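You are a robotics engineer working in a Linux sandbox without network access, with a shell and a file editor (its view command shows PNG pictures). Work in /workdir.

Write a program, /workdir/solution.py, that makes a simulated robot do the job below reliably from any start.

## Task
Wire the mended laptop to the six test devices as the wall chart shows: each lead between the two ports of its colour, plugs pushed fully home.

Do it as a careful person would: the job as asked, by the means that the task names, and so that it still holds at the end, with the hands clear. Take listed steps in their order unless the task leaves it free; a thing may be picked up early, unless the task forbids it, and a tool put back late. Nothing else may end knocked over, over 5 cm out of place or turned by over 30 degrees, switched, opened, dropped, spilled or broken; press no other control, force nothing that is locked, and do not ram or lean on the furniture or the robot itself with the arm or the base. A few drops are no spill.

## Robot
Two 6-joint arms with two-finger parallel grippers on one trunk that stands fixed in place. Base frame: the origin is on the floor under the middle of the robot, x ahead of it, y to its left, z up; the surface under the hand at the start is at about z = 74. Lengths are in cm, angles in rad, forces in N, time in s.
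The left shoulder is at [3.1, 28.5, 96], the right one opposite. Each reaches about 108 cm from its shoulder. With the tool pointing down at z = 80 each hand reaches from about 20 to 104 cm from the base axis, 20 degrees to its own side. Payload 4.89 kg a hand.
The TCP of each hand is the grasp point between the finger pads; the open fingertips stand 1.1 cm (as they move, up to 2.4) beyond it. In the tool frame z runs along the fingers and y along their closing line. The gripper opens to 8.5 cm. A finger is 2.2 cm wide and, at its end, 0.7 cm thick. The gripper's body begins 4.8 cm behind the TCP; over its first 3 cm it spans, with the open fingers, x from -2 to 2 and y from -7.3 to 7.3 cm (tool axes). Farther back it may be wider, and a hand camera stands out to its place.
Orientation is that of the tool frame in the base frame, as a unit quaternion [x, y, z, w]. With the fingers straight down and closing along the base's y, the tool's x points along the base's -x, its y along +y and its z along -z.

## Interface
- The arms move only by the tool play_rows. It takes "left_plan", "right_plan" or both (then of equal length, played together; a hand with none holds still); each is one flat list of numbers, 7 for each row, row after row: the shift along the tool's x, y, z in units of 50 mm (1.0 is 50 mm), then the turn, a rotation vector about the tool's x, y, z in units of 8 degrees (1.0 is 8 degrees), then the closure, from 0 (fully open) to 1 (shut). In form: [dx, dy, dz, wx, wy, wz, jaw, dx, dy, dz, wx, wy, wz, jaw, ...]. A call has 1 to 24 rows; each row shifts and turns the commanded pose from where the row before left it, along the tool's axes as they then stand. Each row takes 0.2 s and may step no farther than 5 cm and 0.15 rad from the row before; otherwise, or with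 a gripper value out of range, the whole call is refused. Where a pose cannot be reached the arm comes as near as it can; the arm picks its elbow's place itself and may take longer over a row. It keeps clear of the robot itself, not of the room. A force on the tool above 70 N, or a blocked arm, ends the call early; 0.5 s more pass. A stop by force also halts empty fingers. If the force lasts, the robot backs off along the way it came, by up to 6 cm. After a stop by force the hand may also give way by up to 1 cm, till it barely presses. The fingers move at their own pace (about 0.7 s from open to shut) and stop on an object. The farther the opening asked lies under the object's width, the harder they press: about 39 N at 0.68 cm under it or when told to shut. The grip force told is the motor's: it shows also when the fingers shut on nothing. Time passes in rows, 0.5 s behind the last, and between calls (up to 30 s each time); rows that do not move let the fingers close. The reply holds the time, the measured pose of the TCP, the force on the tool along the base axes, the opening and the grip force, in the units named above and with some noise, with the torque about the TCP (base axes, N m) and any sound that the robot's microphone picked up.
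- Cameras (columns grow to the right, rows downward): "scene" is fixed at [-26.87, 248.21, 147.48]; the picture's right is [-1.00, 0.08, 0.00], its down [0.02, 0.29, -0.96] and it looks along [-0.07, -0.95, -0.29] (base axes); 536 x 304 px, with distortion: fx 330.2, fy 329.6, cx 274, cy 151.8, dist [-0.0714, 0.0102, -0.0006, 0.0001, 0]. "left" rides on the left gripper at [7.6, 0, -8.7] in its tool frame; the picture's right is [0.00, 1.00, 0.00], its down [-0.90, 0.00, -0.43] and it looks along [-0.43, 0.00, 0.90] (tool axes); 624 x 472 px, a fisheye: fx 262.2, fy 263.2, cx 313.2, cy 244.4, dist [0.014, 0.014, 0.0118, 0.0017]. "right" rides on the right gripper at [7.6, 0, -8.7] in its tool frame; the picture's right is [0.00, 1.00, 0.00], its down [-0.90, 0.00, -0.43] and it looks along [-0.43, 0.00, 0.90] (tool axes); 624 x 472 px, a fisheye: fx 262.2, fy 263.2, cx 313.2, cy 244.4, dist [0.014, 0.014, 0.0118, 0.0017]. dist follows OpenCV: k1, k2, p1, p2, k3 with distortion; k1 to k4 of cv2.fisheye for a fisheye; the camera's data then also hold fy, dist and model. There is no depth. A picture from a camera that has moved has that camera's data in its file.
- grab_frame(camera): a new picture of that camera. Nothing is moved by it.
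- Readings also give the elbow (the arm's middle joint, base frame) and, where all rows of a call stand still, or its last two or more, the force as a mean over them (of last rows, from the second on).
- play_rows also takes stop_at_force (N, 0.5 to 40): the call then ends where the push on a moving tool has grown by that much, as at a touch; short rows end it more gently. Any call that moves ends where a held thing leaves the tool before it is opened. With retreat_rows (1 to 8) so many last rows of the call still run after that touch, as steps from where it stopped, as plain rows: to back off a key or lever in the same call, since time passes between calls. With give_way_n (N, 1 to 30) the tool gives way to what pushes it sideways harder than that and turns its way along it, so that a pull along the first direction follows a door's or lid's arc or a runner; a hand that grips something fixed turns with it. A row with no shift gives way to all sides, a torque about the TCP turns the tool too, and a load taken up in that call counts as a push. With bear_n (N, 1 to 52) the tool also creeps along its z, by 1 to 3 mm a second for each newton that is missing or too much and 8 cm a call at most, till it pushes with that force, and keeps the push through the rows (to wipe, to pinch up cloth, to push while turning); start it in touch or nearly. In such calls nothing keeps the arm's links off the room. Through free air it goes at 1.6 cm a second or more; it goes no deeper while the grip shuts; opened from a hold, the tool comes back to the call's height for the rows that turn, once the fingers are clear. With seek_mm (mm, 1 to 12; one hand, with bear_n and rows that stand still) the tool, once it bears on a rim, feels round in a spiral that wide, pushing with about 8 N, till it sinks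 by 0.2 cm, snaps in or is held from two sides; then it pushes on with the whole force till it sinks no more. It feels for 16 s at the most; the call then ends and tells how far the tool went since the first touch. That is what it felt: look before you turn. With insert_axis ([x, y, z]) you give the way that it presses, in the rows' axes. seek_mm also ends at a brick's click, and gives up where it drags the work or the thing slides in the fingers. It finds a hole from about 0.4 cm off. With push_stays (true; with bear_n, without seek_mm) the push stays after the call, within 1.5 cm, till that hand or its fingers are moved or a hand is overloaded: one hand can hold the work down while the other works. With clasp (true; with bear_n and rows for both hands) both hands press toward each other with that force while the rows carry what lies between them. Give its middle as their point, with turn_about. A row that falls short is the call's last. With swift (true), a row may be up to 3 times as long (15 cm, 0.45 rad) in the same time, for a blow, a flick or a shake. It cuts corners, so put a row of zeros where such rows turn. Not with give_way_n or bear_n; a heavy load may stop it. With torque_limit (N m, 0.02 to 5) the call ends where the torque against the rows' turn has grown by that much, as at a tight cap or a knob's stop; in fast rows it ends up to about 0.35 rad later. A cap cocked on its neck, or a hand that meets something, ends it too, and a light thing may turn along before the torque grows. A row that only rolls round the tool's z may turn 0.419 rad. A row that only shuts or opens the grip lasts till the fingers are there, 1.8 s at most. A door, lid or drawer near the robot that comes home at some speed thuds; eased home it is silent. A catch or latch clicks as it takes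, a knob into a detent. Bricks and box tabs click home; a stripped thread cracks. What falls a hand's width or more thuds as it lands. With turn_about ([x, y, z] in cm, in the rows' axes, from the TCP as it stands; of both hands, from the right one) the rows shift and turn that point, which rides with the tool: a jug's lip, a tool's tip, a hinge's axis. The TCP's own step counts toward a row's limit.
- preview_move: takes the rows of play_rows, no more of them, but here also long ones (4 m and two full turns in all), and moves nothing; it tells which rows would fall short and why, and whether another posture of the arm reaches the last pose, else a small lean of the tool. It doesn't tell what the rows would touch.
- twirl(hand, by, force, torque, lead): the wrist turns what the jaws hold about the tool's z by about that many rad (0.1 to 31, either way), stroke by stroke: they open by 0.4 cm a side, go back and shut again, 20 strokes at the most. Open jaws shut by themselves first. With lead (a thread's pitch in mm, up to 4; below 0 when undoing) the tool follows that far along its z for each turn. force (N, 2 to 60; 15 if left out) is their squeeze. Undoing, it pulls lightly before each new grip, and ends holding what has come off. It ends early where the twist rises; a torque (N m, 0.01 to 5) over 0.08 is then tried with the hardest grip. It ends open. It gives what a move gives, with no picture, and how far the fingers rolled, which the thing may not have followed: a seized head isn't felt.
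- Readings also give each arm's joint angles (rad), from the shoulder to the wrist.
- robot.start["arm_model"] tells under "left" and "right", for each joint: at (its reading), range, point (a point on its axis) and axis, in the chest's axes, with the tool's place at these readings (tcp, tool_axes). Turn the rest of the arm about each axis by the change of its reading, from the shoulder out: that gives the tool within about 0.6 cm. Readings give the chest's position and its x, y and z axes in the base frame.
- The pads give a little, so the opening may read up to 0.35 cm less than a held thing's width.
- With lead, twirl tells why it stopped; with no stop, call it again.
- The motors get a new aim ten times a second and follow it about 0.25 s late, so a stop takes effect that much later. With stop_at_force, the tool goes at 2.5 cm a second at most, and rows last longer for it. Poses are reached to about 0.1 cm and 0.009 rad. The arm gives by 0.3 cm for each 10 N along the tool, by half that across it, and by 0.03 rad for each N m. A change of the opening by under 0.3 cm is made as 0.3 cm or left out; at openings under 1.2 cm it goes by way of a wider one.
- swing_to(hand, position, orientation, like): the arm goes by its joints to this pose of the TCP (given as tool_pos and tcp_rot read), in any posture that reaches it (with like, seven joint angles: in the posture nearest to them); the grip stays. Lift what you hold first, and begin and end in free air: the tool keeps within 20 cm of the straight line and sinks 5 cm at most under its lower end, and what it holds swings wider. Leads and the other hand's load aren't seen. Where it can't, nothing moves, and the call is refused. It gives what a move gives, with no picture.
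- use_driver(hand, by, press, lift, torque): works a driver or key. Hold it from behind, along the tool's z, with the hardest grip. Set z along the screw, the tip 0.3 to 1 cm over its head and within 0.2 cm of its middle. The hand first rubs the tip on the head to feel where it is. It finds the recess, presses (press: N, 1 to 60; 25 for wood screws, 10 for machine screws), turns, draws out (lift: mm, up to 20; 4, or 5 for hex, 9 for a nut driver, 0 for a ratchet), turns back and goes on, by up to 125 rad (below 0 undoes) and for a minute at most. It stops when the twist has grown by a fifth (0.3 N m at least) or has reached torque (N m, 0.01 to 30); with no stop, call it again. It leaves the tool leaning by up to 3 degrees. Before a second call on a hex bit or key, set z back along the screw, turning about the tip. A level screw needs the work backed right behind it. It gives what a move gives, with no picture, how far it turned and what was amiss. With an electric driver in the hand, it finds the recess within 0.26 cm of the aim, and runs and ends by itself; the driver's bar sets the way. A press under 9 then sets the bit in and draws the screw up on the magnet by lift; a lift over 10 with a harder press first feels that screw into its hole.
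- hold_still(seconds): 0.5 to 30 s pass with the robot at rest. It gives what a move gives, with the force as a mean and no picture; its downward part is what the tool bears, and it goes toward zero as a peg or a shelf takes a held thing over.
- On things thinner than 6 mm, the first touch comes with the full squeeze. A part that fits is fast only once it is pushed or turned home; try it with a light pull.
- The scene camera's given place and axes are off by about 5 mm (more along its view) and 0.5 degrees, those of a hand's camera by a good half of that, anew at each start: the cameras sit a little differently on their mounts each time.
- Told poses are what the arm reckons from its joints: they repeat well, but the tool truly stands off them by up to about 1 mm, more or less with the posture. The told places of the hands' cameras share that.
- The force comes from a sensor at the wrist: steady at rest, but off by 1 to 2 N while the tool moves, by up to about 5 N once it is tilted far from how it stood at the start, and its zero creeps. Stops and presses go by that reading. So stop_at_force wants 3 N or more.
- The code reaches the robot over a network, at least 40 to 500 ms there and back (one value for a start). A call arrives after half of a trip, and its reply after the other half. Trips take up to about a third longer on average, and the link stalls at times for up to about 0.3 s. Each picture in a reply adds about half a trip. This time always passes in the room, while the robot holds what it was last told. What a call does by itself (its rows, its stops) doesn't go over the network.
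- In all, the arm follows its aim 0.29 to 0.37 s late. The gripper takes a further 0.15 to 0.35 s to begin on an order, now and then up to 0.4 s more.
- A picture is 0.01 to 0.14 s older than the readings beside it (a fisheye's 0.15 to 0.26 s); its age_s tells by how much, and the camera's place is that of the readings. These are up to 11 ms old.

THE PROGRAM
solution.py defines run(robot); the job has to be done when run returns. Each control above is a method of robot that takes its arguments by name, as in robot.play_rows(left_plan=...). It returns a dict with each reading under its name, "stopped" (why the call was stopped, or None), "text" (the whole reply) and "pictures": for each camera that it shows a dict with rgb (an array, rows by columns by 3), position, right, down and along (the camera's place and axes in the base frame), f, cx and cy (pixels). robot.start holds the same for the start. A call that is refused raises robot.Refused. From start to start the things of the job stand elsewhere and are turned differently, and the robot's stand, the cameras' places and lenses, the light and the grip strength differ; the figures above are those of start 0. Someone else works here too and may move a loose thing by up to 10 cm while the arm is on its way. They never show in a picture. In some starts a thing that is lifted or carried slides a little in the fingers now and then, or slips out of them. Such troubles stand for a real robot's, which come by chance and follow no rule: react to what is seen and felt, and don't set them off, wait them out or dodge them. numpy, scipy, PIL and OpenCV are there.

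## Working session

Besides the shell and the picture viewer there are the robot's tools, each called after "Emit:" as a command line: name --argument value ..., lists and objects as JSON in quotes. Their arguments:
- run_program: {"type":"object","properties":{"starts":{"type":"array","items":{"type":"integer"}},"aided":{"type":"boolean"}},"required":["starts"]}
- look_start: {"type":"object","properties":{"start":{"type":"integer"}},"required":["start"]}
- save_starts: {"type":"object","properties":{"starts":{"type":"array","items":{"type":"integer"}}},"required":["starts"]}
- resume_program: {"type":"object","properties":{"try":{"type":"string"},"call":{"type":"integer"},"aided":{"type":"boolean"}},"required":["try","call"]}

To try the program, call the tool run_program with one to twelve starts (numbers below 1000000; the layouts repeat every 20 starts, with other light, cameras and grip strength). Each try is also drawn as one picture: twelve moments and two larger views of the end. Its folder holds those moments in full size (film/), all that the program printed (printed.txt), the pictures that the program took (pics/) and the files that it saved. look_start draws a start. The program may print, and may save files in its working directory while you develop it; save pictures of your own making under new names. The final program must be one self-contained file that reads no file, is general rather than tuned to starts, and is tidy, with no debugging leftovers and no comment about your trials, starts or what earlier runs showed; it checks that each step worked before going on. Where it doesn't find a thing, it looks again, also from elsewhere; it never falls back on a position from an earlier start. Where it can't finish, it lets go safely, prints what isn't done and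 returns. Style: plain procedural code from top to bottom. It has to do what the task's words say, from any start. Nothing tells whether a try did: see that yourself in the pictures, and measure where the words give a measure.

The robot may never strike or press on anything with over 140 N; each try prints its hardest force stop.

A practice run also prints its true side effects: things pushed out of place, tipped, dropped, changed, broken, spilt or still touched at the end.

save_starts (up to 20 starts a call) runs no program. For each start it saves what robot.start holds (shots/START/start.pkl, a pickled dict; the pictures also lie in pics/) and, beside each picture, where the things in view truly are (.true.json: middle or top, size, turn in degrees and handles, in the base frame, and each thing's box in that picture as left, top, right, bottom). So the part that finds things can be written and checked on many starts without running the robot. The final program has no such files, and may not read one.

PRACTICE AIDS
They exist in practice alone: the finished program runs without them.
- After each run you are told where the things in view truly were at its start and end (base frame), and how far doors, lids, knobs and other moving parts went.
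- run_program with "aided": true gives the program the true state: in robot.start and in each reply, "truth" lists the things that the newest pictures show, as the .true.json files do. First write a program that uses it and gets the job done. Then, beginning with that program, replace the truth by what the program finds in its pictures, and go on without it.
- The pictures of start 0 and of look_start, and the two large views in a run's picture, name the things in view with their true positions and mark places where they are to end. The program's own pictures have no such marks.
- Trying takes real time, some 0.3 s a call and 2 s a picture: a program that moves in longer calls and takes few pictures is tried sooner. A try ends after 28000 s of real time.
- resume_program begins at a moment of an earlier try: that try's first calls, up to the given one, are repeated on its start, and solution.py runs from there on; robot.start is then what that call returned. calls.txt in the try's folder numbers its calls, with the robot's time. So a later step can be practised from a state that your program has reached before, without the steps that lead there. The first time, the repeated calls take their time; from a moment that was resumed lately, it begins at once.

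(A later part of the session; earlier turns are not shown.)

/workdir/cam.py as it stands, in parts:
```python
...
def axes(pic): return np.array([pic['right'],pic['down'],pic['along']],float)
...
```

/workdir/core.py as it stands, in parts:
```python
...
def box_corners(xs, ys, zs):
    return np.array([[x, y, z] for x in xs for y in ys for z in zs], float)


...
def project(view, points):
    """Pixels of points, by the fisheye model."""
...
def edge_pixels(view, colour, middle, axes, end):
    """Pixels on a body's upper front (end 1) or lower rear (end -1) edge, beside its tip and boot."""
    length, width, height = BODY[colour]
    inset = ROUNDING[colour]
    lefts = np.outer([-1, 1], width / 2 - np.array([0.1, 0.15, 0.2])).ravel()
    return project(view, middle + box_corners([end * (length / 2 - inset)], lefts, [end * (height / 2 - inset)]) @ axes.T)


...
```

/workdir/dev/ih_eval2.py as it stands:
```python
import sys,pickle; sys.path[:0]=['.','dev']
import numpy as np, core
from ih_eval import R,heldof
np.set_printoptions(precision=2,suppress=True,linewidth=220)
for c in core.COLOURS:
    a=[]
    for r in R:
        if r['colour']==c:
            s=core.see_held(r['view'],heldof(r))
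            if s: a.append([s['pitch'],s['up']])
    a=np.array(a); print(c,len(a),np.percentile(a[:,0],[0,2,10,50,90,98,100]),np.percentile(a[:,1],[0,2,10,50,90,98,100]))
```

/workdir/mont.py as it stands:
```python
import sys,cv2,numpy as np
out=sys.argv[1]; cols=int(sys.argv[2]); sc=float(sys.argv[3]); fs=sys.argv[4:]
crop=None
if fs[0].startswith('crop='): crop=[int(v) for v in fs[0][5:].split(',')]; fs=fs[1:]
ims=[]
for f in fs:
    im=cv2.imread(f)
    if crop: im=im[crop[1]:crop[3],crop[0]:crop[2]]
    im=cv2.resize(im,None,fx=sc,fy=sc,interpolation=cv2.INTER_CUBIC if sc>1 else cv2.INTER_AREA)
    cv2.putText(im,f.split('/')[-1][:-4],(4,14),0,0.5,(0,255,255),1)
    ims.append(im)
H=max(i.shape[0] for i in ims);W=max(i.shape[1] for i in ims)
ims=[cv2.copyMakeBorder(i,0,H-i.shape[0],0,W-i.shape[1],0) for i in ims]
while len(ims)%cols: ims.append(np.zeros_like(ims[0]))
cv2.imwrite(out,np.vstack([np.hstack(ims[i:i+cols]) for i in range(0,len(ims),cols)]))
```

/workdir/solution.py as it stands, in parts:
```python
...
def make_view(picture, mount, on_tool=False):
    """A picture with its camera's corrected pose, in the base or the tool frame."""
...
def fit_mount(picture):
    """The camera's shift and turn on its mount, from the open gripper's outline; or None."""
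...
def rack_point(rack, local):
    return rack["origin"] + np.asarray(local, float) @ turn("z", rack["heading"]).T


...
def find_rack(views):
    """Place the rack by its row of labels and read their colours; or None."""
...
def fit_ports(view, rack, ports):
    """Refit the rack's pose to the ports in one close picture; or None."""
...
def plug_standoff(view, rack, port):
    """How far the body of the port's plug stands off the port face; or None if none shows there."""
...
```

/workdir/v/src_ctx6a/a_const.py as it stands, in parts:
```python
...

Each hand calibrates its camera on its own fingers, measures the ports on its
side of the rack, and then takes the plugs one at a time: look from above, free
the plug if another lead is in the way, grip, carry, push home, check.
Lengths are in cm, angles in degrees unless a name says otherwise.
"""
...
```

```bash
cd /workdir; python dev/story.py runs/020_*; for d in runs/020_*; do echo -n "$d snaps "; grep -c snap $d/log.txt; done; grep -h HEARD runs/020_*/log.txt | sort | uniq -c
```

```text
020_start100 t=1472.0 | gre>-38 DROP-GREEN#23 CARRY-FALSE#23 views2#39 | gre>-38 | red>-30 SLIDE-RED#60 (-0.11,0.7°#71) views2#83 | red>lane views2#99 | whi>-22 DROP-WHITE#101 CARRY-FALSE#101 views2#117 | whi>-22 land0.75 GRIP_PLUG-NONE#119 views6#138 | whi PULL#140 views4#159 | whi@-63°>-22 views2#180 | whi>-6 SLIDE-WHITE#182 (-0.13,3.3°#193) JAM0.68#193 JAM0.87#203 JAM0.9#203 | yel>38 SLIDE-YELLOW#232 (-0.30,3.4°#243) | pur>30 DROP-PURPLE#255 CARRY-FALSE#255 views2#271 | pur>30 land0.40 GRIP_PLUG-NONE#273 . | yel>lane | pur>30 | pur>lane | pur>lane | pur>lane | blu>22 DROP-BLUE#364 CARRY-FALSE#364 views2#380 | blu>22 | blu>6 DROP-BLUE#401 CARRY-FALSE#401 views2#417 | blu>6 | red>-2 DROP-RED#439 CARRY-FALSE#439 views2#455 | red>-2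 | gre>-10 DROP-GREEN#476 CARRY-FALSE#476 views2#492 | gre>-10 (0.16,-10.2°#505) hard | pur>2 SLIDE-PURPLE#520 (-0.33,-1.3°#531) | yel>10 DROP-YELLOW#543 CARRY-FALSE#543 | yel>10 land1.12 GRIP_PLUG-NONE#559 | yel PULL#569 | yel@-62°>10 **
020_start103 t=1280.9 | gre>-38 DROP-GREEN#23 CARRY-FALSE#23 views2#39 | gre>-38 | red>-30 SLIDE-RED#60 (-0.22,-0.4°#71) views2#83 | red>lane views2#99 | whi>-22 DROP-WHITE#101 CARRY-FALSE#101 views2#117 | whi>-22 land0.33 GRIP_PLUG-NONE#119 . views7#145 | whi>-22 views2#166 | whi>-6 SLIDE-WHITE#168 (-0.24,1.6°#179) | yel>38 SLIDE-YELLOW#192 (-0.34,1.6°#203) JAM0.72#203 (-0.25,4.2°#213) JAM1.03#213 JAM0.92#213 (-0.38,1.1°#232) | yel>lane | pur>30 DROP-PURPLE#258 CARRY-FALSE#258 views2#274 | pur>30 | pur>lane views3#311 | blu>22 DROP-BLUE#313 CARRY-FALSE#313 views2#329 | blu>22 (-0.20,-2.4°#342) hard views3#357 | blu>6 DROP-BLUE#359 CARRY-FALSE#359 views2#375 | blu>6 (-0.25,-2.4°#388) hard JAM0.18#388 (-0.25,-2.6°#399) hard hard JAM-0.03#399 | red>-2 DROP-RED#420 CARRY-FALSE#420 views2#436 | red>-2 | gre>-10 DROP-GREEN#457 CARRY-FALSE#457 views2#473 | gre>-10 views3#497 | pur>2 SLIDE-PURPLE#499 (-0.31,-0.9°#510) | yel>10 DROP-YELLOW#522 CARRY-FALSE#522 | yel>10 (-0.06,9.5°#549) **
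020_start106 t=1553.6 | gre>-38 DROP-GREEN#23 CARRY-FALSE#23 views2#39 | gre>-38 | gre>lane | red>-30 SLIDE-RED#74 (-0.15,0.0°#85) views2#97 | red>lane views7#123 | red>lane views7#149 | whi>-22 DROP-WHITE#151 'THUD'#151 CARRY-FALSE#151 views7#177 | whi>-22 land1.03 GRIP_PLUG-NONE#179 views7#199 | whi PULL#201 views7#226 | whi>-22 views7#257 | whi>-6 SLIDE-WHITE#259 (-0.17,2.8°#270) hard | yel>38 SLIDE-YELLOW#284 (-0.36,2.3°#295) | yel>lane | pur>30 DROP-PURPLE#321 CARRY-FALSE#321 views2#337 | pur>30 JAM0.74#350 | pur>lane views3#380 | blu>22 DROP-BLUE#382 CARRY-FALSE#382 views2#398 | blu>22 (-0.16,-0.9°#411) hard | blu>6 DROP-BLUE#424 CARRY-FALSE#424 views2#440 | blu>6 (-0.16,-1.3°#453) views7#477 | red>-2 DROP-RED#479 CARRY-FALSE#479 views2#495 | red>-2 | gre>-10 DROP-GREEN#517 CARRY-FALSE#517 views2#533 | gre>-10 (0.14,-9.3°#546) hard views3#563 | pur>2 SLIDE-PURPLE#565 (-0.50,-3.7°#576) hard | yel>10 DROP-YELLOW#589 CARRY-FALSE#589 | yel>10 land1.06 GRIP_PLUG-NONE#605 | yel PULL#615 | yel>10 land0.36 GRIP_PLUG-NONE#631 . | yel@-62°>10 **
020_start111 t=1302.4 | gre>-38 DROP-GREEN#23 CARRY-FALSE#23 views2#39 | gre>-38 | gre>lane | red>-30 SLIDE-RED#74 (-0.21,-1.0°#85) views2#97 | red>lane views2#113 | whi>-22 DROP-WHITE#115 CARRY-FALSE#115 views7#141 | whi>-22 land0.31 GRIP_PLUG-NONE#143 . views6#167 | whi>-22 views2#188 | whi>-6 SLIDE-WHITE#190 (-0.19,2.6°#201) | yel>lane views2#228 | yel>38 SLIDE-YELLOW#230 (-0.30,2.2°#241) | pur>30 DROP-PURPLE#253 CARRY-FALSE#253 views2#269 | pur>30 | pur>lane views3#306 | blu>22 DROP-BLUE#308 CARRY-FALSE#308 views2#324 | blu>22 views3#348 | blu>6 DROP-BLUE#350 CARRY-FALSE#350 views2#366 | blu>6 | red>-2 DROP-RED#389 CARRY-FALSE#389 views2#405 | red>-2 | gre>-10 DROP-GREEN#426 CARRY-FALSE#426 views2#442 | gre>-10 (0.07,-10.1°#455)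 hard views3#471 | pur>2 SLIDE-PURPLE#473 (-0.31,-0.2°#484) | yel>10 DROP-YELLOW#496 CARRY-FALSE#496 | yel>10 land1.13 GRIP_PLUG-NONE#512 | yel PULL#522 | yel>10 **
runs/020_start100 snaps 12
runs/020_start103 snaps 12
runs/020_start106 snaps 12
runs/020_start111 snaps 12
     48      HEARD ['heard: snap'] 'snap'
      1      HEARD ['heard: thud'] 'thud'
```

```bash
cd /workdir && python - <<'EOF'
s=open('src/a_const.py').read()
a=s.index('Each hand calibrates'); b=s.index('Lengths are in cm')
s=s[:a]+'''Each hand calibrates its camera on its own fingers and measures the ports on its
side of the rack. It then takes the plugs of its three leads one at a time: look
from above, grip, carry, see how the plug sits in the fingers, push until it snaps
home. An end that a hanging cable would bury is laid aside first, and a plug that
can't be gripped is trailed free by its cable. Last, every plug is pressed once
more and checked by sight.

'''+s[b:]
s=s.replace("Lengths are in cm, angles in degrees unless a name says otherwise.","Lengths are in cm, forces in N and angles in degrees.")
open('src/a_const.py','w').write(s)
EOF
./build.sh && python - <<'EOF'
import ast,collections
src=open('/workdir/solution.py').read(); t=ast.parse(src)
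loads=collections.Counter(n.id for n in ast.walk(t) if isinstance(n,ast.Name) and isinstance(n.ctx,ast.Load))
for n in t.body:
    names=[]
    if isinstance(n,ast.FunctionDef): names=[n.name]
    elif isinstance(n,ast.Assign): names=[x.id for x in ast.walk(n) if isinstance(x,ast.Name) and isinstance(x.ctx,ast.Store)]
    elif isinstance(n,(ast.Import,ast.ImportFrom)): names=[a.asname or a.name for a in n.names]
    for m in names:
        if not loads[m]: print('unused',m)
for f in ast.walk(t):
    if isinstance(f,ast.FunctionDef):
        st={x.id for x in ast.walk(f) if isinstance(x,ast.Name) and isinstance(x.ctx,ast.Store)}|{a.arg for a in f.args.args}
        ld={x.id for x in ast.walk(f) if isinstance(x,ast.Name) and isinstance(x.ctx,ast.Load)}
        if st-ld-{'_'}: print(f.name,st-ld-{'_'})
        if f.end_lineno-f.lineno>40: print('long',f.name,f.end_lineno-f.lineno)
for i,l in enumerate(src.split('\n'),1):
    if len(l)>120: print(i,len(l),l[:60])
print(len(src.split('\n')))
EOF
grep -n "open(\|pickle\|print(\|truth\|start [0-9]\|TODO" solution.py; for k in '"up"' '"overview"' '"swing"' '"cost"' '"seated"' '"foot"' '"square"' '"top"' '"home"' '"trust"'; do echo -n "$k "; grep -c "$k" solution.py; done
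```

```text
unused run
646 122     return project(view, middle + box_corners([end * (length
1176
1151:        print("Not done: the rack of devices was not found, so no lead is wired.")
1175:            print(f"Not done: the {port['colour']} lead is not home in {where}.")
"up" 3
"overview" 4
"swing" 2
"cost" 2
"seated" 2
"foot" 2
"square" 2
"top" 3
"home" 4
"trust" 3
```

```bash
cd /workdir && python - <<'EOF'
f='src/d_plugs2.py'; s=open(f).read()
a='''    return project(view, middle + box_corners([end * (length / 2 - inset)], lefts, [end * (height / 2 - inset)]) @ axes.T)
'''
b='''    edge = box_corners([end * (length / 2 - inset)], lefts, [end * (height / 2 - inset)])
    return project(view, middle + edge @ axes.T)
'''
assert a in s; open(f,'w').write(s.replace(a,b))
EOF
./build.sh && cmp core.py solution.py && python dev/ih_eval2.py | head -3 && rm -rf v/src_ctx6b && cp -r src v/src_ctx6b && cp solution.py v/final_a.py; tail -5 runs/020_start111/calls.txt | cut -c1-200; ls runs/020_start111/film | head -20
```

```text
yellow 85 [-2.4  -0.77 -0.31  0.4   1.63  2.04  4.68] [-0.05 -0.03 -0.02 -0.01  0.    0.    0.17]
blue 84 [-4.3  -3.28 -2.42 -0.63  0.56  1.61  7.65] [-0.33 -0.27 -0.19 -0.01  0.    0.01  0.02]
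purple 84 [-3.83 -2.98 -1.38 -0.48  0.53  1.97  5.21] [-0.04 -0.02 -0.    0.    0.02  0.05  0.12]
642 1294.2 s play_rows
643 1298.3 s play_rows
644 1299.6 s play_rows
645 1299.7 s grab_frame
646 1302.4 s play_rows
00_0s.png
01_37s.png
02_94s.png
03_145s.png
04_223s.png
05_311s.png
06_475s.png
07_654s.png
08_809s.png
09_947s.png
10_1167s.png
11_1302s.png
```

Emit:
run_program --starts '[81,82,85,86,88,91,92,93,95,97,98,99]'

```text
start 81: the program ran to its end; ended at 1033 s after 463 calls; force stops 0; side effects: none; picture: runs/021_start81/film.png
truly, at the start (base frame, cm): yellow lead middle [42.0, 21.8, 74.4]; yellow plug middle [54.1, 16.8, 74.5], turned -99.0 degrees; yellow plug middle [54.9, 23.3, 74.5], turned -98.0 degrees; blue lead middle [55.1, -1.7, 74.3]; blue plug middle [68.3, -2.3, 74.6], turned -78.0 degrees; blue plug middle [66.9, 4.2, 74.6], turned -78.0 degrees; purple lead middle [50.1, 18.0, 74.3]; purple plug middle [61.8, 12.4, 74.5], turned -101.0 degrees; purple plug middle [63.1, 18.8, 74.5], turned -101.0 degrees; red lead middle [44.0, -14.8, 74.3]; red plug middle [56.4, -10.6, 74.5], turned -86.0 degrees; red plug middle [56.8, -17.2, 74.5], turned -86.0 degrees; white lead middle [52.9, -14.5, 74.7]; white plug middle [65.5, -11.9, 74.5], turned -92.0 degrees; white plug middle [65.3, -18.5, 74.5], turned -92.0 degrees; green lead middle [52.4, -33.4, 74.3]
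truly, at the end (base frame, cm): yellow lead middle [61.2, 20.2, 76.4]; yellow plug middle [71.7, 6.0, 78.3], turned -90.0 degrees; yellow plug middle [71.7, 34.5, 78.3], turned -90.0 degrees; blue lead middle [59.8, 9.8, 75.8]; blue plug middle [72.0, 2.0, 78.3], turned -90.0 degrees; blue plug middle [72.0, 18.0, 78.3], turned -90.0 degrees; purple lead middle [61.1, 12.2, 76.4]; purple plug middle [71.7, -2.0, 78.3], turned -90.0 degrees; purple plug middle [71.7, 26.2, 78.3], turned -90.0 degrees; red lead middle [61.2, -20.1, 76.1]; red plug middle [71.7, -6.0, 78.3], turned -90.0 degrees; red plug middle [71.7, -34.2, 78.3], turned -90.0 degrees; white lead middle [59.8, -19.4, 76.1]; white plug middle [71.7, -10.0, 78.3], turned -90.0 degrees; white plug middle [71.7, -26.0, 78.3], turned -90.0 degrees; green lead middle [61.3, -28.3, 76.3]

start 82: the program ran to its end; ended at 1044 s after 466 calls; force stops 0; side effects: none; picture: runs/021_start82/film.png
truly, at the start (base frame, cm): yellow lead middle [58.9, 22.7, 74.3]; yellow plug middle [70.6, 16.9, 74.5], turned -102.0 degrees; yellow plug middle [72.0, 23.4, 74.5], turned -102.0 degrees; blue lead middle [60.5, -0.3, 74.3]; blue plug middle [72.5, -5.7, 74.6], turned -100.0 degrees; blue plug middle [73.7, 0.8, 74.6], turned -100.0 degrees; purple lead middle [52.8, 6.5, 74.4]; purple plug middle [64.7, 1.3, 74.5], turned -100.0 degrees; purple plug middle [65.8, 7.8, 74.5], turned -99.0 degrees; red lead middle [60.6, -37.3, 74.3]; red plug middle [73.2, -34.0, 74.5], turned -93.0 degrees; red plug middle [72.8, -40.6, 74.5], turned -93.0 degrees; white lead middle [58.0, -20.9, 74.3]; white plug middle [69.5, -14.8, 74.5], turned -77.0 degrees; white plug middle [71.0,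 -21.3, 74.5], turned -77.0 degrees; green lead middle [51.6, -40.2, 74.3]
truly, at the end (base frame, cm): yellow lead middle [66.2, 10.3, 76.3]; yellow plug middle [76.7, -4.0, 78.3], turned -90.0 degrees; yellow plug middle [76.7, 24.5, 78.3], turned -90.0 degrees; blue lead middle [64.8, 0.0, 75.8]; blue plug middle [77.0, -8.0, 78.3], turned -90.0 degrees; blue plug middle [77.0, 8.0, 78.3], turned -90.0 degrees; purple lead middle [66.3, 2.6, 76.3]; purple plug middle [76.7, -12.0, 78.3], turned -90.0 degrees; purple plug middle [76.7, 16.2, 78.3], turned -90.0 degrees; red lead middle [66.1, -30.5, 76.4]; red plug middle [76.7, -16.0, 78.3], turned -90.0 degrees; red plug middle [76.7, -44.2, 78.3], turned -90.0 degrees; white lead middle [64.7, -28.0, 75.8]; white plug middle [76.7, -20.0, 78.3], turned -90.0 degrees; white plug middle [76.7, -36.0, 78.3], turned -90.0 degrees; green lead middle [66.4, -38.3, 76.2]

start 85: the program ran to its end; ended at 1256 s after 527 calls; force stops 0; side effects: none; picture: runs/021_start85/film.png
truly, at the start (base frame, cm): yellow lead middle [57.0, 11.7, 74.4]; yellow plug middle [69.7, 15.0, 74.6], turned -62.0 degrees; yellow plug middle [66.3, 20.5, 74.6], turned -62.0 degrees; blue lead middle [65.1, -2.1, 74.5]; blue plug middle [78.1, -3.3, 74.6], turned -81.0 degrees; blue plug middle [77.1, 3.3, 74.6], turned -81.0 degrees; purple lead middle [60.2, 13.3, 74.4]; purple plug middle [68.7, 3.4, 74.5], turned -124.0 degrees; purple plug middle [72.4, 8.9, 74.5], turned -125.0 degrees; red lead middle [62.5, -36.4, 74.3]; red plug middle [72.7, -28.3, 74.5], turned -66.0 degrees; red plug middle [75.4, -34.3, 74.5], turned -66.0 degrees; white lead middle [59.0, -12.9, 74.3]; white plug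 middle [71.9, -14.8, 74.5], turned -113.0 degrees; white plug middle [69.3, -20.9, 74.5], turned -113.0 degrees; green lead middle [53.7, -42.6, 74.4]
truly, at the end (base frame, cm): yellow lead middle [71.5, 9.1, 76.6]; yellow plug middle [81.7, -4.0, 78.3], turned -90.0 degrees; yellow plug middle [81.7, 24.5, 78.3], turned -90.0 degrees; blue lead middle [69.9, 0.1, 76.0]; blue plug middle [82.0, -8.0, 78.3], turned -90.0 degrees; blue plug middle [82.0, 8.0, 78.3], turned -90.0 degrees; purple lead middle [71.3, 3.3, 76.5]; purple plug middle [81.7, -12.0, 78.3], turned -90.0 degrees; purple plug middle [81.7, 16.2, 78.2], turned -90.0 degrees; red lead middle [71.1, -30.1, 76.4]; red plug middle [81.7, -16.0, 78.3], turned -90.0 degrees; red plug middle [81.7, -44.2, 78.3], turned -90.0 degrees; white lead middle [69.7, -28.0, 75.8]; white plug middle [81.7, -20.0, 78.3], turned -90.0 degrees; white plug middle [81.7, -36.0, 78.3], turned -90.0 degrees; green lead middle [71.3, -38.2, 76.4]

start 86: the program ran to its end; ended at 1059 s after 407 calls; force stops 0; side effects: none; picture: runs/021_start86/film.png
truly, at the start (base frame, cm): yellow lead middle [60.4, 37.0, 74.3]; yellow plug middle [72.8, 33.2, 74.5], turned -93.0 degrees; yellow plug middle [73.1, 39.8, 74.5], turned -93.0 degrees; blue lead middle [60.9, 12.0, 74.3]; blue plug middle [73.4, 7.6, 74.6], turned -95.0 degrees; blue plug middle [74.0, 14.1, 74.6], turned -95.0 degrees; purple lead middle [56.7, 22.1, 74.3]; purple plug middle [69.1, 18.3, 74.5], turned -92.0 degrees; purple plug middle [69.4, 24.9, 74.5], turned -92.0 degrees; red lead middle [60.7, -17.9, 74.3]; red plug middle [73.0, -13.6, 74.5], turned -85.0 degrees; red plug middle [73.5, -20.1, 74.5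], turned -85.0 degrees; white lead middle [54.8, -7.7, 74.3]; white plug middle [66.4, -1.9, 74.5], turned -78.0 degrees; white plug middle [67.8, -8.3, 74.5], turned -78.0 degrees; green lead middle [53.4, -35.0, 74.3]
truly, at the end (base frame, cm): yellow lead middle [66.2, 25.2, 76.4]; yellow plug middle [76.7, 11.0, 78.3], turned -90.0 degrees; yellow plug middle [76.7, 39.5, 78.3], turned -90.0 degrees; blue lead middle [64.8, 14.8, 75.8]; blue plug middle [77.0, 7.0, 78.3], turned -90.0 degrees; blue plug middle [77.0, 23.0, 78.3], turned -90.0 degrees; purple lead middle [66.1, 17.1, 76.4]; purple plug middle [76.7, 3.0, 78.3], turned -90.0 degrees; purple plug middle [76.7, 31.2, 78.3], turned -90.0 degrees; red lead middle [66.1, -15.1, 76.4]; red plug middle [76.7, -1.0, 78.3], turned -90.0 degrees; red plug middle [76.7, -29.2, 78.3], turned -90.0 degrees; white lead middle [64.7, -12.9, 75.9]; white plug middle [76.7, -5.0, 78.3], turned -90.0 degrees; white plug middle [76.7, -21.0, 78.3], turned -90.0 degrees; green lead middle [66.3, -23.3, 76.4]

start 88: the program ran to its end; ended at 1192 s after 478 calls; force stops 0; side effects: none; picture: runs/021_start88/film.png
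truly, at the start (base frame, cm): yellow lead middle [50.6, 22.0, 74.4]; yellow plug middle [63.4, 19.9, 74.5], turned -85.0 degrees; yellow plug middle [62.8, 26.5, 74.5], turned -85.0 degrees; blue lead middle [56.2, 7.0, 74.4]; blue plug middle [68.7, 3.3, 74.6], turned -92.0 degrees; blue plug middle [69.3, 9.7, 74.6], turned -89.0 degrees; purple lead middle [59.5, 20.5, 74.3]; purple plug middle [72.4, 19.0, 74.5], turned -82.0 degrees; purple plug middle [71.5, 25.5, 74.5], turned -82.0 degrees; red lead middle [55.7, -22.0, 74.3]; red plug middle [68.3, -18.9, 74.5], turned -90.0 degrees; red plug middle [68.1, -25.4, 74.5], turned -93.0 degrees; white lead middle [58.3, -2.3, 74.4]; white plug middle [70.7, -4.2, 74.5], turned -117.0 degrees; white plug middle [68.9, -10.8, 74.5], turned -114.0 degrees; green lead middle [54.6, -35.8, 74.4]
truly, at the end (base frame, cm): yellow lead middle [66.2, 25.2, 76.4]; yellow plug middle [76.7, 11.0, 78.3], turned -90.0 degrees; yellow plug middle [76.7, 39.5, 78.3], turned -90.0 degrees; blue lead middle [64.8, 15.3, 75.8]; blue plug middle [77.0, 7.0, 78.3], turned -90.0 degrees; blue plug middle [77.0, 23.0, 78.3], turned -90.0 degrees; purple lead middle [66.2, 17.1, 76.3]; purple plug middle [76.7, 3.0, 78.3], turned -90.0 degrees; purple plug middle [76.7, 31.2, 78.3], turned -90.0 degrees; red lead middle [66.1, -15.2, 76.5]; red plug middle [76.7, -1.0, 78.3], turned -90.0 degrees; red plug middle [76.7, -29.2, 78.3], turned -90.0 degrees; white lead middle [64.7, -12.1, 75.9]; white plug middle [76.7, -5.0, 78.3], turned -90.0 degrees; white plug middle [76.7, -21.0, 78.3], turned -90.0 degrees; green lead middle [67.4, -23.3, 77.6]

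start 91: the program ran to its end; ended at 986 s after 427 calls; force stops 0; side effects: none; picture: runs/021_start91/film.png
truly, at the start (base frame, cm): yellow lead middle [55.0, 30.1, 74.3]; yellow plug middle [67.9, 31.7, 74.5], turned -68.0 degrees; yellow plug middle [65.4, 37.9, 74.5], turned -68.0 degrees; blue lead middle [54.4, 4.7, 74.3]; blue plug middle [65.7, -2.0, 74.6], turned -106.0 degrees; blue plug middle [67.6, 4.4, 74.6], turned -106.0 degrees; purple lead middle [48.9, 11.4, 74.4]; purple plug middle [61.5, 13.2, 74.6], turned -64.0 degrees; purple plug middle [59.4, 19.6, 74.5], turned -65.0 degrees; red lead middle [45.5, -21.3, 74.3]; red plug middle [58.2, -18.1, 74.5], turned -91.0 degrees; red plug middle [58.1, -24.7, 74.5], turned -91.0 degrees; white lead middle [55.3, -12.9, 74.3]; white plug middle [67.6, -10.1, 74.5], turned -85.0 degrees; white plug middle [68.2, -16.7, 74.5], turned -85.0 degrees; green lead middle [52.7, -31.4, 74.3]
truly, at the end (base frame, cm): yellow lead middle [61.2, 20.2, 76.4]; yellow plug middle [71.7, 6.0, 78.3], turned -90.0 degrees; yellow plug middle [71.7, 34.5, 78.3], turned -90.0 degrees; blue lead middle [59.8, 9.9, 75.8]; blue plug middle [72.0, 2.0, 78.3], turned -90.0 degrees; blue plug middle [72.0, 18.0, 78.3], turned -90.0 degrees; purple lead middle [61.1, 12.1, 76.4]; purple plug middle [71.7, -2.0, 78.3], turned -90.0 degrees; purple plug middle [71.7, 26.2, 78.3], turned -90.0 degrees; red lead middle [61.1, -20.1, 76.4]; red plug middle [71.7, -6.0, 78.3], turned -90.0 degrees; red plug middle [71.7, -34.2, 78.3], turned -90.0 degrees; white lead middle [59.7, -17.1, 75.9]; white plug middle [71.7, -10.0, 78.3], turned -90.0 degrees; white plug middle [71.7, -26.0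, 78.3], turned -90.0 degrees; green lead middle [61.3, -29.1, 76.3]

start 92: the program ran to its end; ended at 935 s after 426 calls; force stops 0; side effects: none; picture: runs/021_start92/film.png
truly, at the start (base frame, cm): yellow lead middle [59.7, 40.3, 74.3]; yellow plug middle [68.6, 30.8, 74.5], turned -122.0 degrees; yellow plug middle [72.1, 36.4, 74.5], turned -122.0 degrees; blue lead middle [63.2, 12.3, 74.3]; blue plug middle [72.9, 14.6, 74.6], turned -96.0 degrees; blue plug middle [73.6, 21.2, 74.6], turned -96.0 degrees; purple lead middle [51.5, 22.1, 74.3]; purple plug middle [63.2, 16.2, 74.5], turned -102.0 degrees; purple plug middle [64.5, 22.7, 74.5], turned -102.0 degrees; red lead middle [57.4, -25.3, 74.4]; red plug middle [63.3, -15.0, 74.5], turned -55.0 degrees; red plug middle [69.1, -17.9, 74.5], turned -45.0 degrees; white lead middle [56.1, -4.2, 74.3]; white plug middle [68.4, -0.1, 74.5], turned -87.0 degrees; white plug middle [68.8, -6.7, 74.5], turned -87.0 degrees; green lead middle [58.9, -28.8, 74.3]
truly, at the end (base frame, cm): yellow lead middle [66.3, 25.3, 76.1]; yellow plug middle [76.7, 11.0, 78.3], turned -90.0 degrees; yellow plug middle [76.7, 39.5, 78.3], turned -90.0 degrees; blue lead middle [66.3, 11.3, 76.0]; blue plug middle [77.0, 7.0, 78.3], turned -90.0 degrees; blue plug middle [77.0, 23.0, 78.3], turned -90.0 degrees; purple lead middle [66.2, 17.1, 76.2]; purple plug middle [76.7, 3.0, 78.3], turned -90.0 degrees; purple plug middle [76.7, 31.2, 78.3], turned -90.0 degrees; red lead middle [66.1, -15.2, 76.4]; red plug middle [76.7, -1.0, 78.3], turned -90.0 degrees; red plug middle [76.7, -29.2, 78.3], turned -90.0 degrees; white lead middle [64.7, -12.9, 75.9]; white plug middle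 [76.7, -5.0, 78.3], turned -90.0 degrees; white plug middle [76.7, -21.0, 78.3], turned -90.0 degrees; green lead middle [66.3, -23.2, 76.4]

start 93: the program ran to its end; ended at 1089 s after 502 calls; force stops 0; side effects: none; picture: runs/021_start93/film.png
truly, at the start (base frame, cm): yellow lead middle [52.5, 36.0, 74.3]; yellow plug middle [62.9, 28.1, 74.5], turned -113.0 degrees; yellow plug middle [65.4, 34.2, 74.5], turned -113.0 degrees; blue lead middle [53.5, 3.0, 74.6]; blue plug middle [67.2, 5.5, 74.7], turned -73.0 degrees; blue plug middle [62.9, 11.6, 74.6], turned -62.0 degrees; purple lead middle [53.4, 19.1, 74.3]; purple plug middle [66.2, 17.1, 74.5], turned -84.0 degrees; purple plug middle [65.6, 23.7, 74.5], turned -84.0 degrees; red lead middle [52.5, -18.1, 74.3]; red plug middle [65.1, -15.0, 74.5], turned -91.0 degrees; red plug middle [65.0, -21.6, 74.5], turned -91.0 degrees; white lead middle [53.7, 0.3, 74.3]; white plug middle [66.9, -0.2, 74.5], turned -111.0 degrees; white plug middle [64.5, -6.5, 74.5], turned -104.0 degrees; green lead middle [54.2, -35.3, 74.3]
truly, at the end (base frame, cm): yellow lead middle [61.3, 25.3, 76.2]; yellow plug middle [71.7, 11.0, 78.3], turned -90.0 degrees; yellow plug middle [71.7, 39.5, 78.3], turned -90.0 degrees; blue lead middle [64.2, 9.6, 76.9]; blue plug middle [72.0, 7.0, 78.3], turned 90.0 degrees; blue plug middle [72.0, 23.0, 78.3], turned 90.0 degrees; purple lead middle [61.2, 17.1, 76.1]; purple plug middle [71.7, 3.0, 78.2], turned -90.0 degrees; purple plug middle [71.7, 31.2, 78.3], turned -90.0 degrees; red lead middle [61.2, -15.1, 76.1]; red plug middle [71.7, -1.0, 78.3], turned -90.0 degrees; red plug middle [71.7, -29.2, 78.3], turned -90.0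 degrees; white lead middle [62.0, -7.9, 76.0]; white plug middle [71.7, -5.0, 78.3], turned -90.0 degrees; white plug middle [71.7, -21.0, 78.3], turned -90.0 degrees; green lead middle [61.3, -23.3, 76.2]

start 95: the program ran to its end; ended at 1075 s after 447 calls; force stops 0; side effects: none; picture: runs/021_start95/film.png
truly, at the start (base frame, cm): yellow lead middle [58.1, 25.8, 74.3]; yellow plug middle [70.4, 21.6, 74.5], turned -94.0 degrees; yellow plug middle [70.9, 28.2, 74.5], turned -94.0 degrees; blue lead middle [56.1, 2.9, 74.3]; blue plug middle [65.4, -5.8, 74.6], turned -115.0 degrees; blue plug middle [68.5, -1.5, 74.6], turned -125.0 degrees; purple lead middle [57.8, 14.9, 74.3]; purple plug middle [70.2, 10.7, 74.5], turned -93.0 degrees; purple plug middle [70.5, 17.2, 74.5], turned -93.0 degrees; red lead middle [55.4, -31.3, 74.4]; red plug middle [66.1, -23.8, 74.5], turned -70.0 degrees; red plug middle [68.2, -30.1, 74.5], turned -73.0 degrees; white lead middle [59.2, -11.8, 74.3]; white plug middle [71.9, -9.5, 74.5], turned -90.0 degrees; white plug middle [71.5, -16.0, 74.5], turned -95.0 degrees; green lead middle [58.9, -40.9, 74.4]
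truly, at the end (base frame, cm): yellow lead middle [66.2, 15.3, 76.4]; yellow plug middle [76.7, 1.0, 78.3], turned -90.0 degrees; yellow plug middle [76.7, 29.5, 78.3], turned -90.0 degrees; blue lead middle [64.8, 4.8, 75.8]; blue plug middle [77.0, -3.0, 78.3], turned -90.0 degrees; blue plug middle [77.0, 13.0, 78.3], turned -90.0 degrees; purple lead middle [66.1, 7.2, 76.4]; purple plug middle [76.7, -7.0, 78.3], turned -90.0 degrees; purple plug middle [76.7, 21.2, 78.3], turned -90.0 degrees; red lead middle [66.1, -25.1, 76.3]; red plug middle [76.7, -11.0, 78.3], turned -90.0 degrees; red plug middle [76.7, -39.2, 78.3], turned -90.0 degrees; white lead middle [64.8, -22.1, 75.8]; white plug middle [76.7, -15.0, 78.3], turned -90.0 degrees; white plug middle [76.7, -31.0, 78.3], turned -90.0 degrees; green lead middle [67.5, -31.6, 76.0]

start 97: the program ran to its end; ended at 1049 s after 472 calls; force stops 0; side effects: none; picture: runs/021_start97/film.png
truly, at the start (base frame, cm): yellow lead middle [50.0, 34.1, 74.3]; yellow plug middle [62.1, 29.4, 74.5], turned -97.0 degrees; yellow plug middle [62.9, 35.9, 74.5], turned -97.0 degrees; blue lead middle [55.4, 11.1, 74.4]; blue plug middle [66.8, 4.2, 74.6], turned -107.0 degrees; blue plug middle [68.4, 10.6, 74.6], turned -106.0 degrees; purple lead middle [56.8, 21.4, 74.4]; purple plug middle [69.4, 18.5, 74.5], turned -89.0 degrees; purple plug middle [69.2, 25.1, 74.5], turned -88.0 degrees; red lead middle [56.1, -23.8, 74.3]; red plug middle [65.4, -14.7, 74.5], turned -60.0 degrees; red plug middle [68.7, -20.4, 74.5], turned -60.0 degrees; white lead middle [55.8, -2.1, 74.3]; white plug middle [68.8, -1.7, 74.5], turned -103.0 degrees; white plug middle [67.4,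 -8.1, 74.5], turned -103.0 degrees; green lead middle [57.2, -36.5, 74.3]
truly, at the end (base frame, cm): yellow lead middle [66.2, 25.2, 76.4]; yellow plug middle [76.7, 11.0, 78.3], turned -90.0 degrees; yellow plug middle [76.7, 39.5, 78.3], turned -90.0 degrees; blue lead middle [64.8, 14.3, 75.8]; blue plug middle [77.0, 7.0, 78.3], turned -90.0 degrees; blue plug middle [77.0, 23.0, 78.3], turned -90.0 degrees; purple lead middle [66.1, 17.0, 76.3]; purple plug middle [76.7, 3.0, 78.3], turned -90.0 degrees; purple plug middle [76.7, 31.2, 78.3], turned -90.0 degrees; red lead middle [66.1, -15.1, 76.4]; red plug middle [76.7, -1.0, 78.3], turned -90.0 degrees; red plug middle [76.7, -29.2, 78.3], turned -90.0 degrees; white lead middle [64.7, -13.1, 75.9]; white plug middle [76.7, -5.0, 78.3], turned -90.0 degrees; white plug middle [76.7, -21.0, 78.3], turned -90.0 degrees; green lead middle [66.3, -23.3, 76.4]

start 98: the program ran to its end; ended at 928 s after 427 calls; force stops 0; side effects: none; picture: runs/021_start98/film.png
truly, at the start (base frame, cm): yellow lead middle [48.0, 21.0, 74.4]; yellow plug middle [60.5, 17.3, 74.5], turned -93.0 degrees; yellow plug middle [60.6, 24.0, 74.5], turned -91.0 degrees; blue lead middle [55.1, 1.0, 74.3]; blue plug middle [68.2, 0.0, 74.6], turned -80.0 degrees; blue plug middle [67.1, 6.5, 74.6], turned -80.0 degrees; purple lead middle [54.6, 14.7, 74.3]; purple plug middle [67.2, 11.4, 74.5], turned -90.0 degrees; purple plug middle [67.2, 18.1, 74.5], turned -94.0 degrees; red lead middle [43.7, -16.1, 74.4]; red plug middle [55.8, -10.5, 74.5], turned -80.0 degrees; red plug middle [56.6, -18.0, 74.5], turned -83.0 degrees; white lead middle [51.4, -9.2, 74.3]; white plug middle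 [64.8, -6.9, 74.5], turned -93.0 degrees; white plug middle [63.1, -13.5, 74.5], turned -92.0 degrees; green lead middle [52.8, -27.7, 74.3]
truly, at the end (base frame, cm): yellow lead middle [61.2, 20.3, 76.4]; yellow plug middle [71.7, 6.0, 78.3], turned -90.0 degrees; yellow plug middle [71.7, 34.5, 78.3], turned -90.0 degrees; blue lead middle [59.8, 9.7, 75.8]; blue plug middle [72.0, 2.0, 78.3], turned -90.0 degrees; blue plug middle [72.0, 18.0, 78.3], turned -90.0 degrees; purple lead middle [61.1, 12.1, 76.4]; purple plug middle [71.7, -2.0, 78.3], turned -90.0 degrees; purple plug middle [71.7, 26.2, 78.3], turned -90.0 degrees; red lead middle [61.1, -20.1, 76.4]; red plug middle [71.7, -6.0, 78.3], turned -90.0 degrees; red plug middle [71.7, -34.2, 78.3], turned -90.0 degrees; white lead middle [59.7, -17.9, 75.9]; white plug middle [71.7, -10.0, 78.3], turned -90.0 degrees; white plug middle [71.7, -26.0, 78.3], turned -90.0 degrees; green lead middle [61.3, -28.2, 76.4]

start 99: the program ran to its end; ended at 1003 s after 472 calls; force stops 0; side effects: none; picture: runs/021_start99/film.png
truly, at the start (base frame, cm): yellow lead middle [57.4, 31.1, 74.4]; yellow plug middle [70.2, 28.7, 74.6], turned -86.0 degrees; yellow plug middle [69.8, 35.3, 74.5], turned -86.0 degrees; blue lead middle [59.6, 10.8, 74.3]; blue plug middle [71.0, 4.2, 74.6], turned -106.0 degrees; blue plug middle [72.8, 10.5, 74.6], turned -106.0 degrees; purple lead middle [60.4, 23.3, 74.4]; purple plug middle [70.7, 15.4, 74.5], turned -113.0 degrees; purple plug middle [73.3, 21.5, 74.5], turned -113.0 degrees; red lead middle [56.9, -18.6, 74.3]; red plug middle [69.6, -19.6, 74.5], turned -105.0 degrees; red plug middle [68.0, -25.9, 74.5], turned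 -110.0 degrees; white lead middle [54.6, -8.5, 74.4]; white plug middle [67.8, -6.8, 74.5], turned -94.0 degrees; white plug middle [66.4, -13.1, 74.5], turned -97.0 degrees; green lead middle [50.2, -37.4, 74.3]
truly, at the end (base frame, cm): yellow lead middle [71.1, 17.8, 77.3]; yellow plug middle [76.7, 6.0, 78.3], turned -91.0 degrees; yellow plug middle [76.7, 34.5, 78.3], turned -89.0 degrees; blue lead middle [64.9, 9.3, 75.7]; blue plug middle [77.0, 2.0, 78.3], turned -90.0 degrees; blue plug middle [77.0, 18.0, 78.3], turned -90.0 degrees; purple lead middle [68.1, 13.9, 75.9]; purple plug middle [76.7, -2.0, 78.3], turned -90.0 degrees; purple plug middle [76.7, 26.2, 78.3], turned -90.0 degrees; red lead middle [66.1, -20.1, 76.4]; red plug middle [76.7, -6.0, 78.3], turned -90.0 degrees; red plug middle [76.7, -34.2, 78.3], turned -90.0 degrees; white lead middle [64.7, -18.0, 75.9]; white plug middle [76.7, -10.0, 78.3], turned -90.0 degrees; white plug middle [76.7, -26.0, 78.3], turned -90.0 degrees; green lead middle [66.3, -28.2, 76.4]
```

```bash
cd /workdir && cmp solution.py v/final_a.py && cmp solution.py runs/021_start99/solution.py && cat runs/021_*/printed.txt | head; cat > dev/green.py <<'EOF'
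"final look at the green plugs of clean runs"
import sys,glob,json; sys.path[:0]=['.','dev']
import numpy as np, cv2, core
def load(f):
    p=json.load(open(f[:-4]+'.json')); p['rgb']=cv2.imread(f)[...,::-1].copy(); return p
tiles=[]
for d in sys.argv[1:]:
    fs=sorted([f for f in glob.glob(d+'/pics/*.png') if '/000_' not in f],key=lambda f:int(f.split('/')[-1].split('_')[0]))
    R=[f for f in fs if 'right' in f]; L=[f for f in fs if 'left' in f]
    ps=[load(R[0]),load(L[0])]; ms=[core.fit_mount(p) for p in ps]
    rack=core.find_rack([core.make_view(p,m) for p,m in zip(ps,ms)])
    out=[]; row=[]
    for f,mid,slots in ((R[1],-4,core.LAPTOP_SLOTS),(R[2],-30.2,core.DEVICE_SLOTS)):
        near=[p for p in rack['ports'] if p['slot'] in slots and abs(p['slot']-mid)<15]
        fit=core.fit_ports(core.make_view(load(f),ms[0]),rack,near)
        port=[p for p in near if p['colour']=='green'][0]
        port['place']=core.rack_point(fit,[0,port['slot'],core.PORT_HEIGHT])
        g=[g for g in R if abs(load(g)['position'][1]-port['place'][1])<12][-1] if False else next(g for g in R[::-1] if abs(json.load(open(g[:-4]+'.json'))['position'][1]-port['place'][1])<12.5)
        v=core.make_view(load(g),ms[0]); s=core.plug_standoff(v,rack,port); out.append((g.split('/')[-1],None if s is None else round(float(s),2)))
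        x,y=core.project(v,port['place']+[-1.5,0,0]).astype(int)
        im=cv2.resize(v['rgb'][y-35:y+35,x-35:x+35,::-1],None,fx=3,fy=3,interpolation=cv2.INTER_CUBIC)
        cv2.putText(im,d.split('start')[1]+(' laptop' if mid==-4 else ' device'),(3,14),0,0.5,(0,0,255),2); tiles.append(im)
    print(d,out)
cv2.imwrite('v/m.png',np.vstack([np.hstack(tiles[i:i+6]) for i in range(0,len(tiles),6)]))
EOF
python dev/green.py runs/021_*
```

```text
runs/021_start81 [('467_right.png', -0.12), ('443_right.png', -0.06)]
runs/021_start82 [('470_right.png', -0.06), ('446_right.png', 0.01)]
runs/021_start85 [('533_right.png', -0.08), ('510_right.png', -0.03)]
runs/021_start86 [('412_right.png', -0.01), ('388_right.png', 0.04)]
runs/021_start88 [('486_right.png', -0.14), ('462_right.png', -0.03)]
runs/021_start91 [('430_right.png', -0.07), ('407_right.png', 0.0)]
runs/021_start92 [('428_right.png', -0.06), ('404_right.png', 0.03)]
runs/021_start93 [('510_right.png', -0.06), ('487_right.png', -0.09)]
runs/021_start95 [('453_right.png', -0.07), ('430_right.png', -0.02)]
runs/021_start97 [('480_right.png', -0.13), ('457_right.png', 0.0)]
runs/021_start98 [('428_right.png', -0.12), ('405_right.png', -0.1)]
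runs/021_start99 [('475_right.png', -0.11), ('452_right.png', -0.03)]
```

View /workdir/v/m.png

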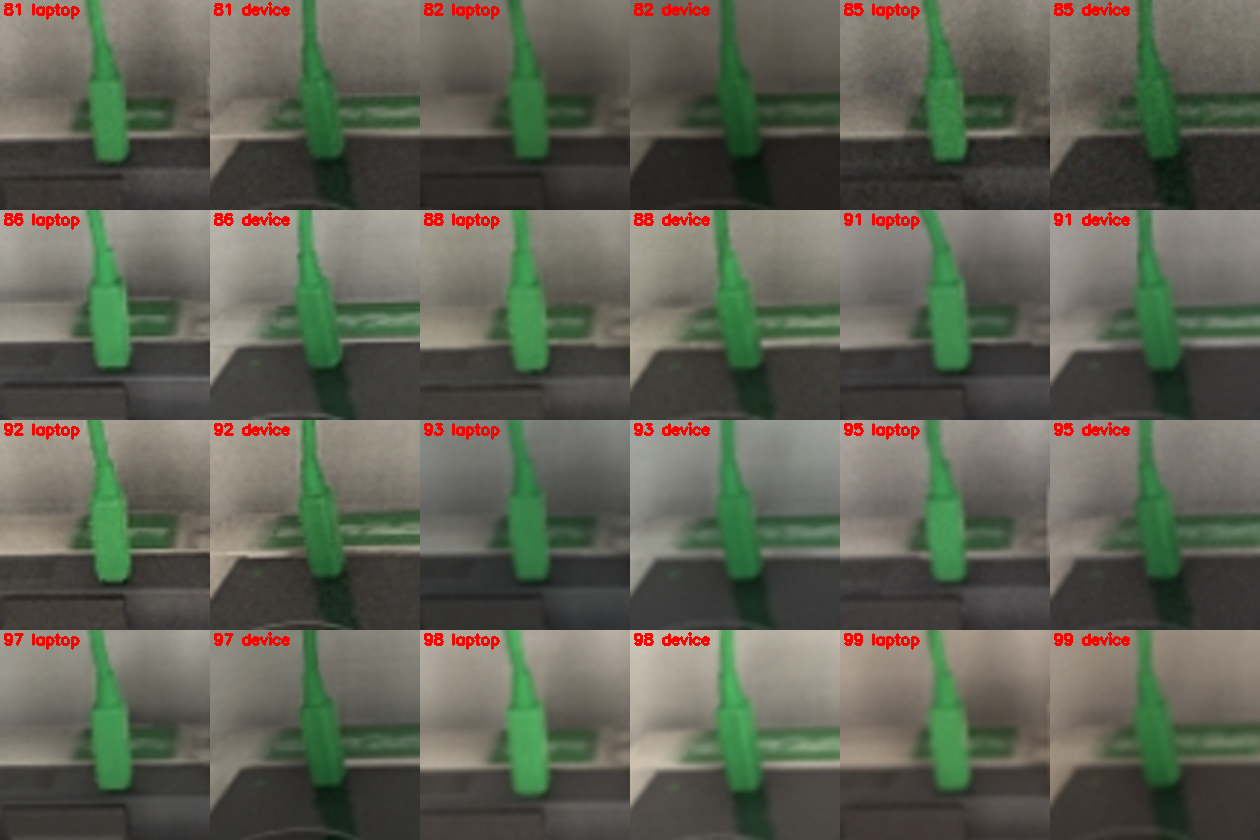

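```bash
cd /workdir && for s in 93 99 88; do ls runs/021_start$s/pics/*left.png | sort -t/ -k4 -n | tail -3; done > v/l.txt; cat v/l.txt; python mont.py v/m.png 3 0.8 crop=40,0,590,330 $(cat v/l.txt); grep -c snap runs/018_start13/log.txt; grep -n -B3 -A1 "HEARD" runs/018_start13/log.txt | grep -c "FORCE"
```

```text
runs/021_start93/pics/534_left.png
runs/021_start93/pics/536_left.png
runs/021_start93/pics/557_left.png
runs/021_start99/pics/499_left.png
runs/021_start99/pics/501_left.png
runs/021_start99/pics/522_left.png
runs/021_start88/pics/510_left.png
runs/021_start88/pics/512_left.png
runs/021_start88/pics/533_left.png
12
12
```

View /workdir/v/m.png

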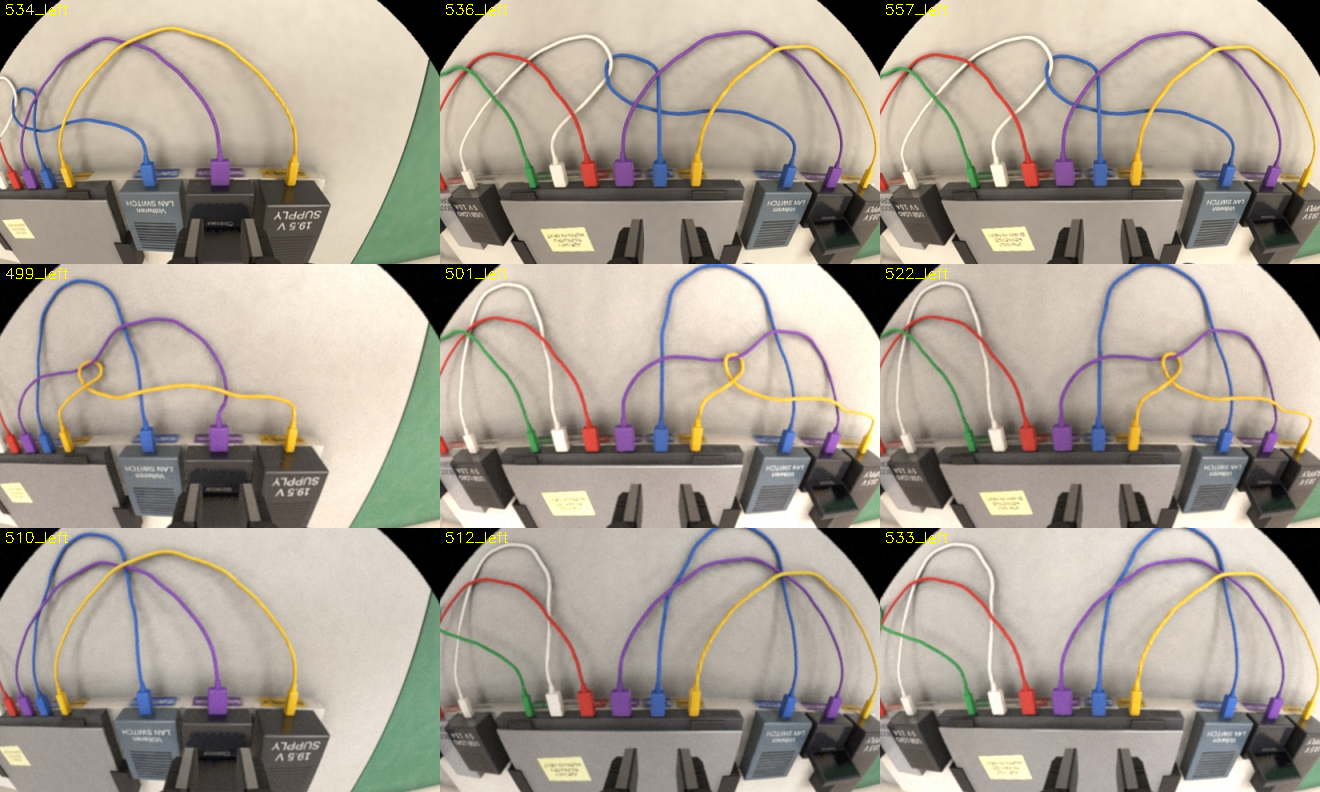

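```bash
cd /workdir; cmp solution.py v/final_a.py && echo same
```

```text
same
```

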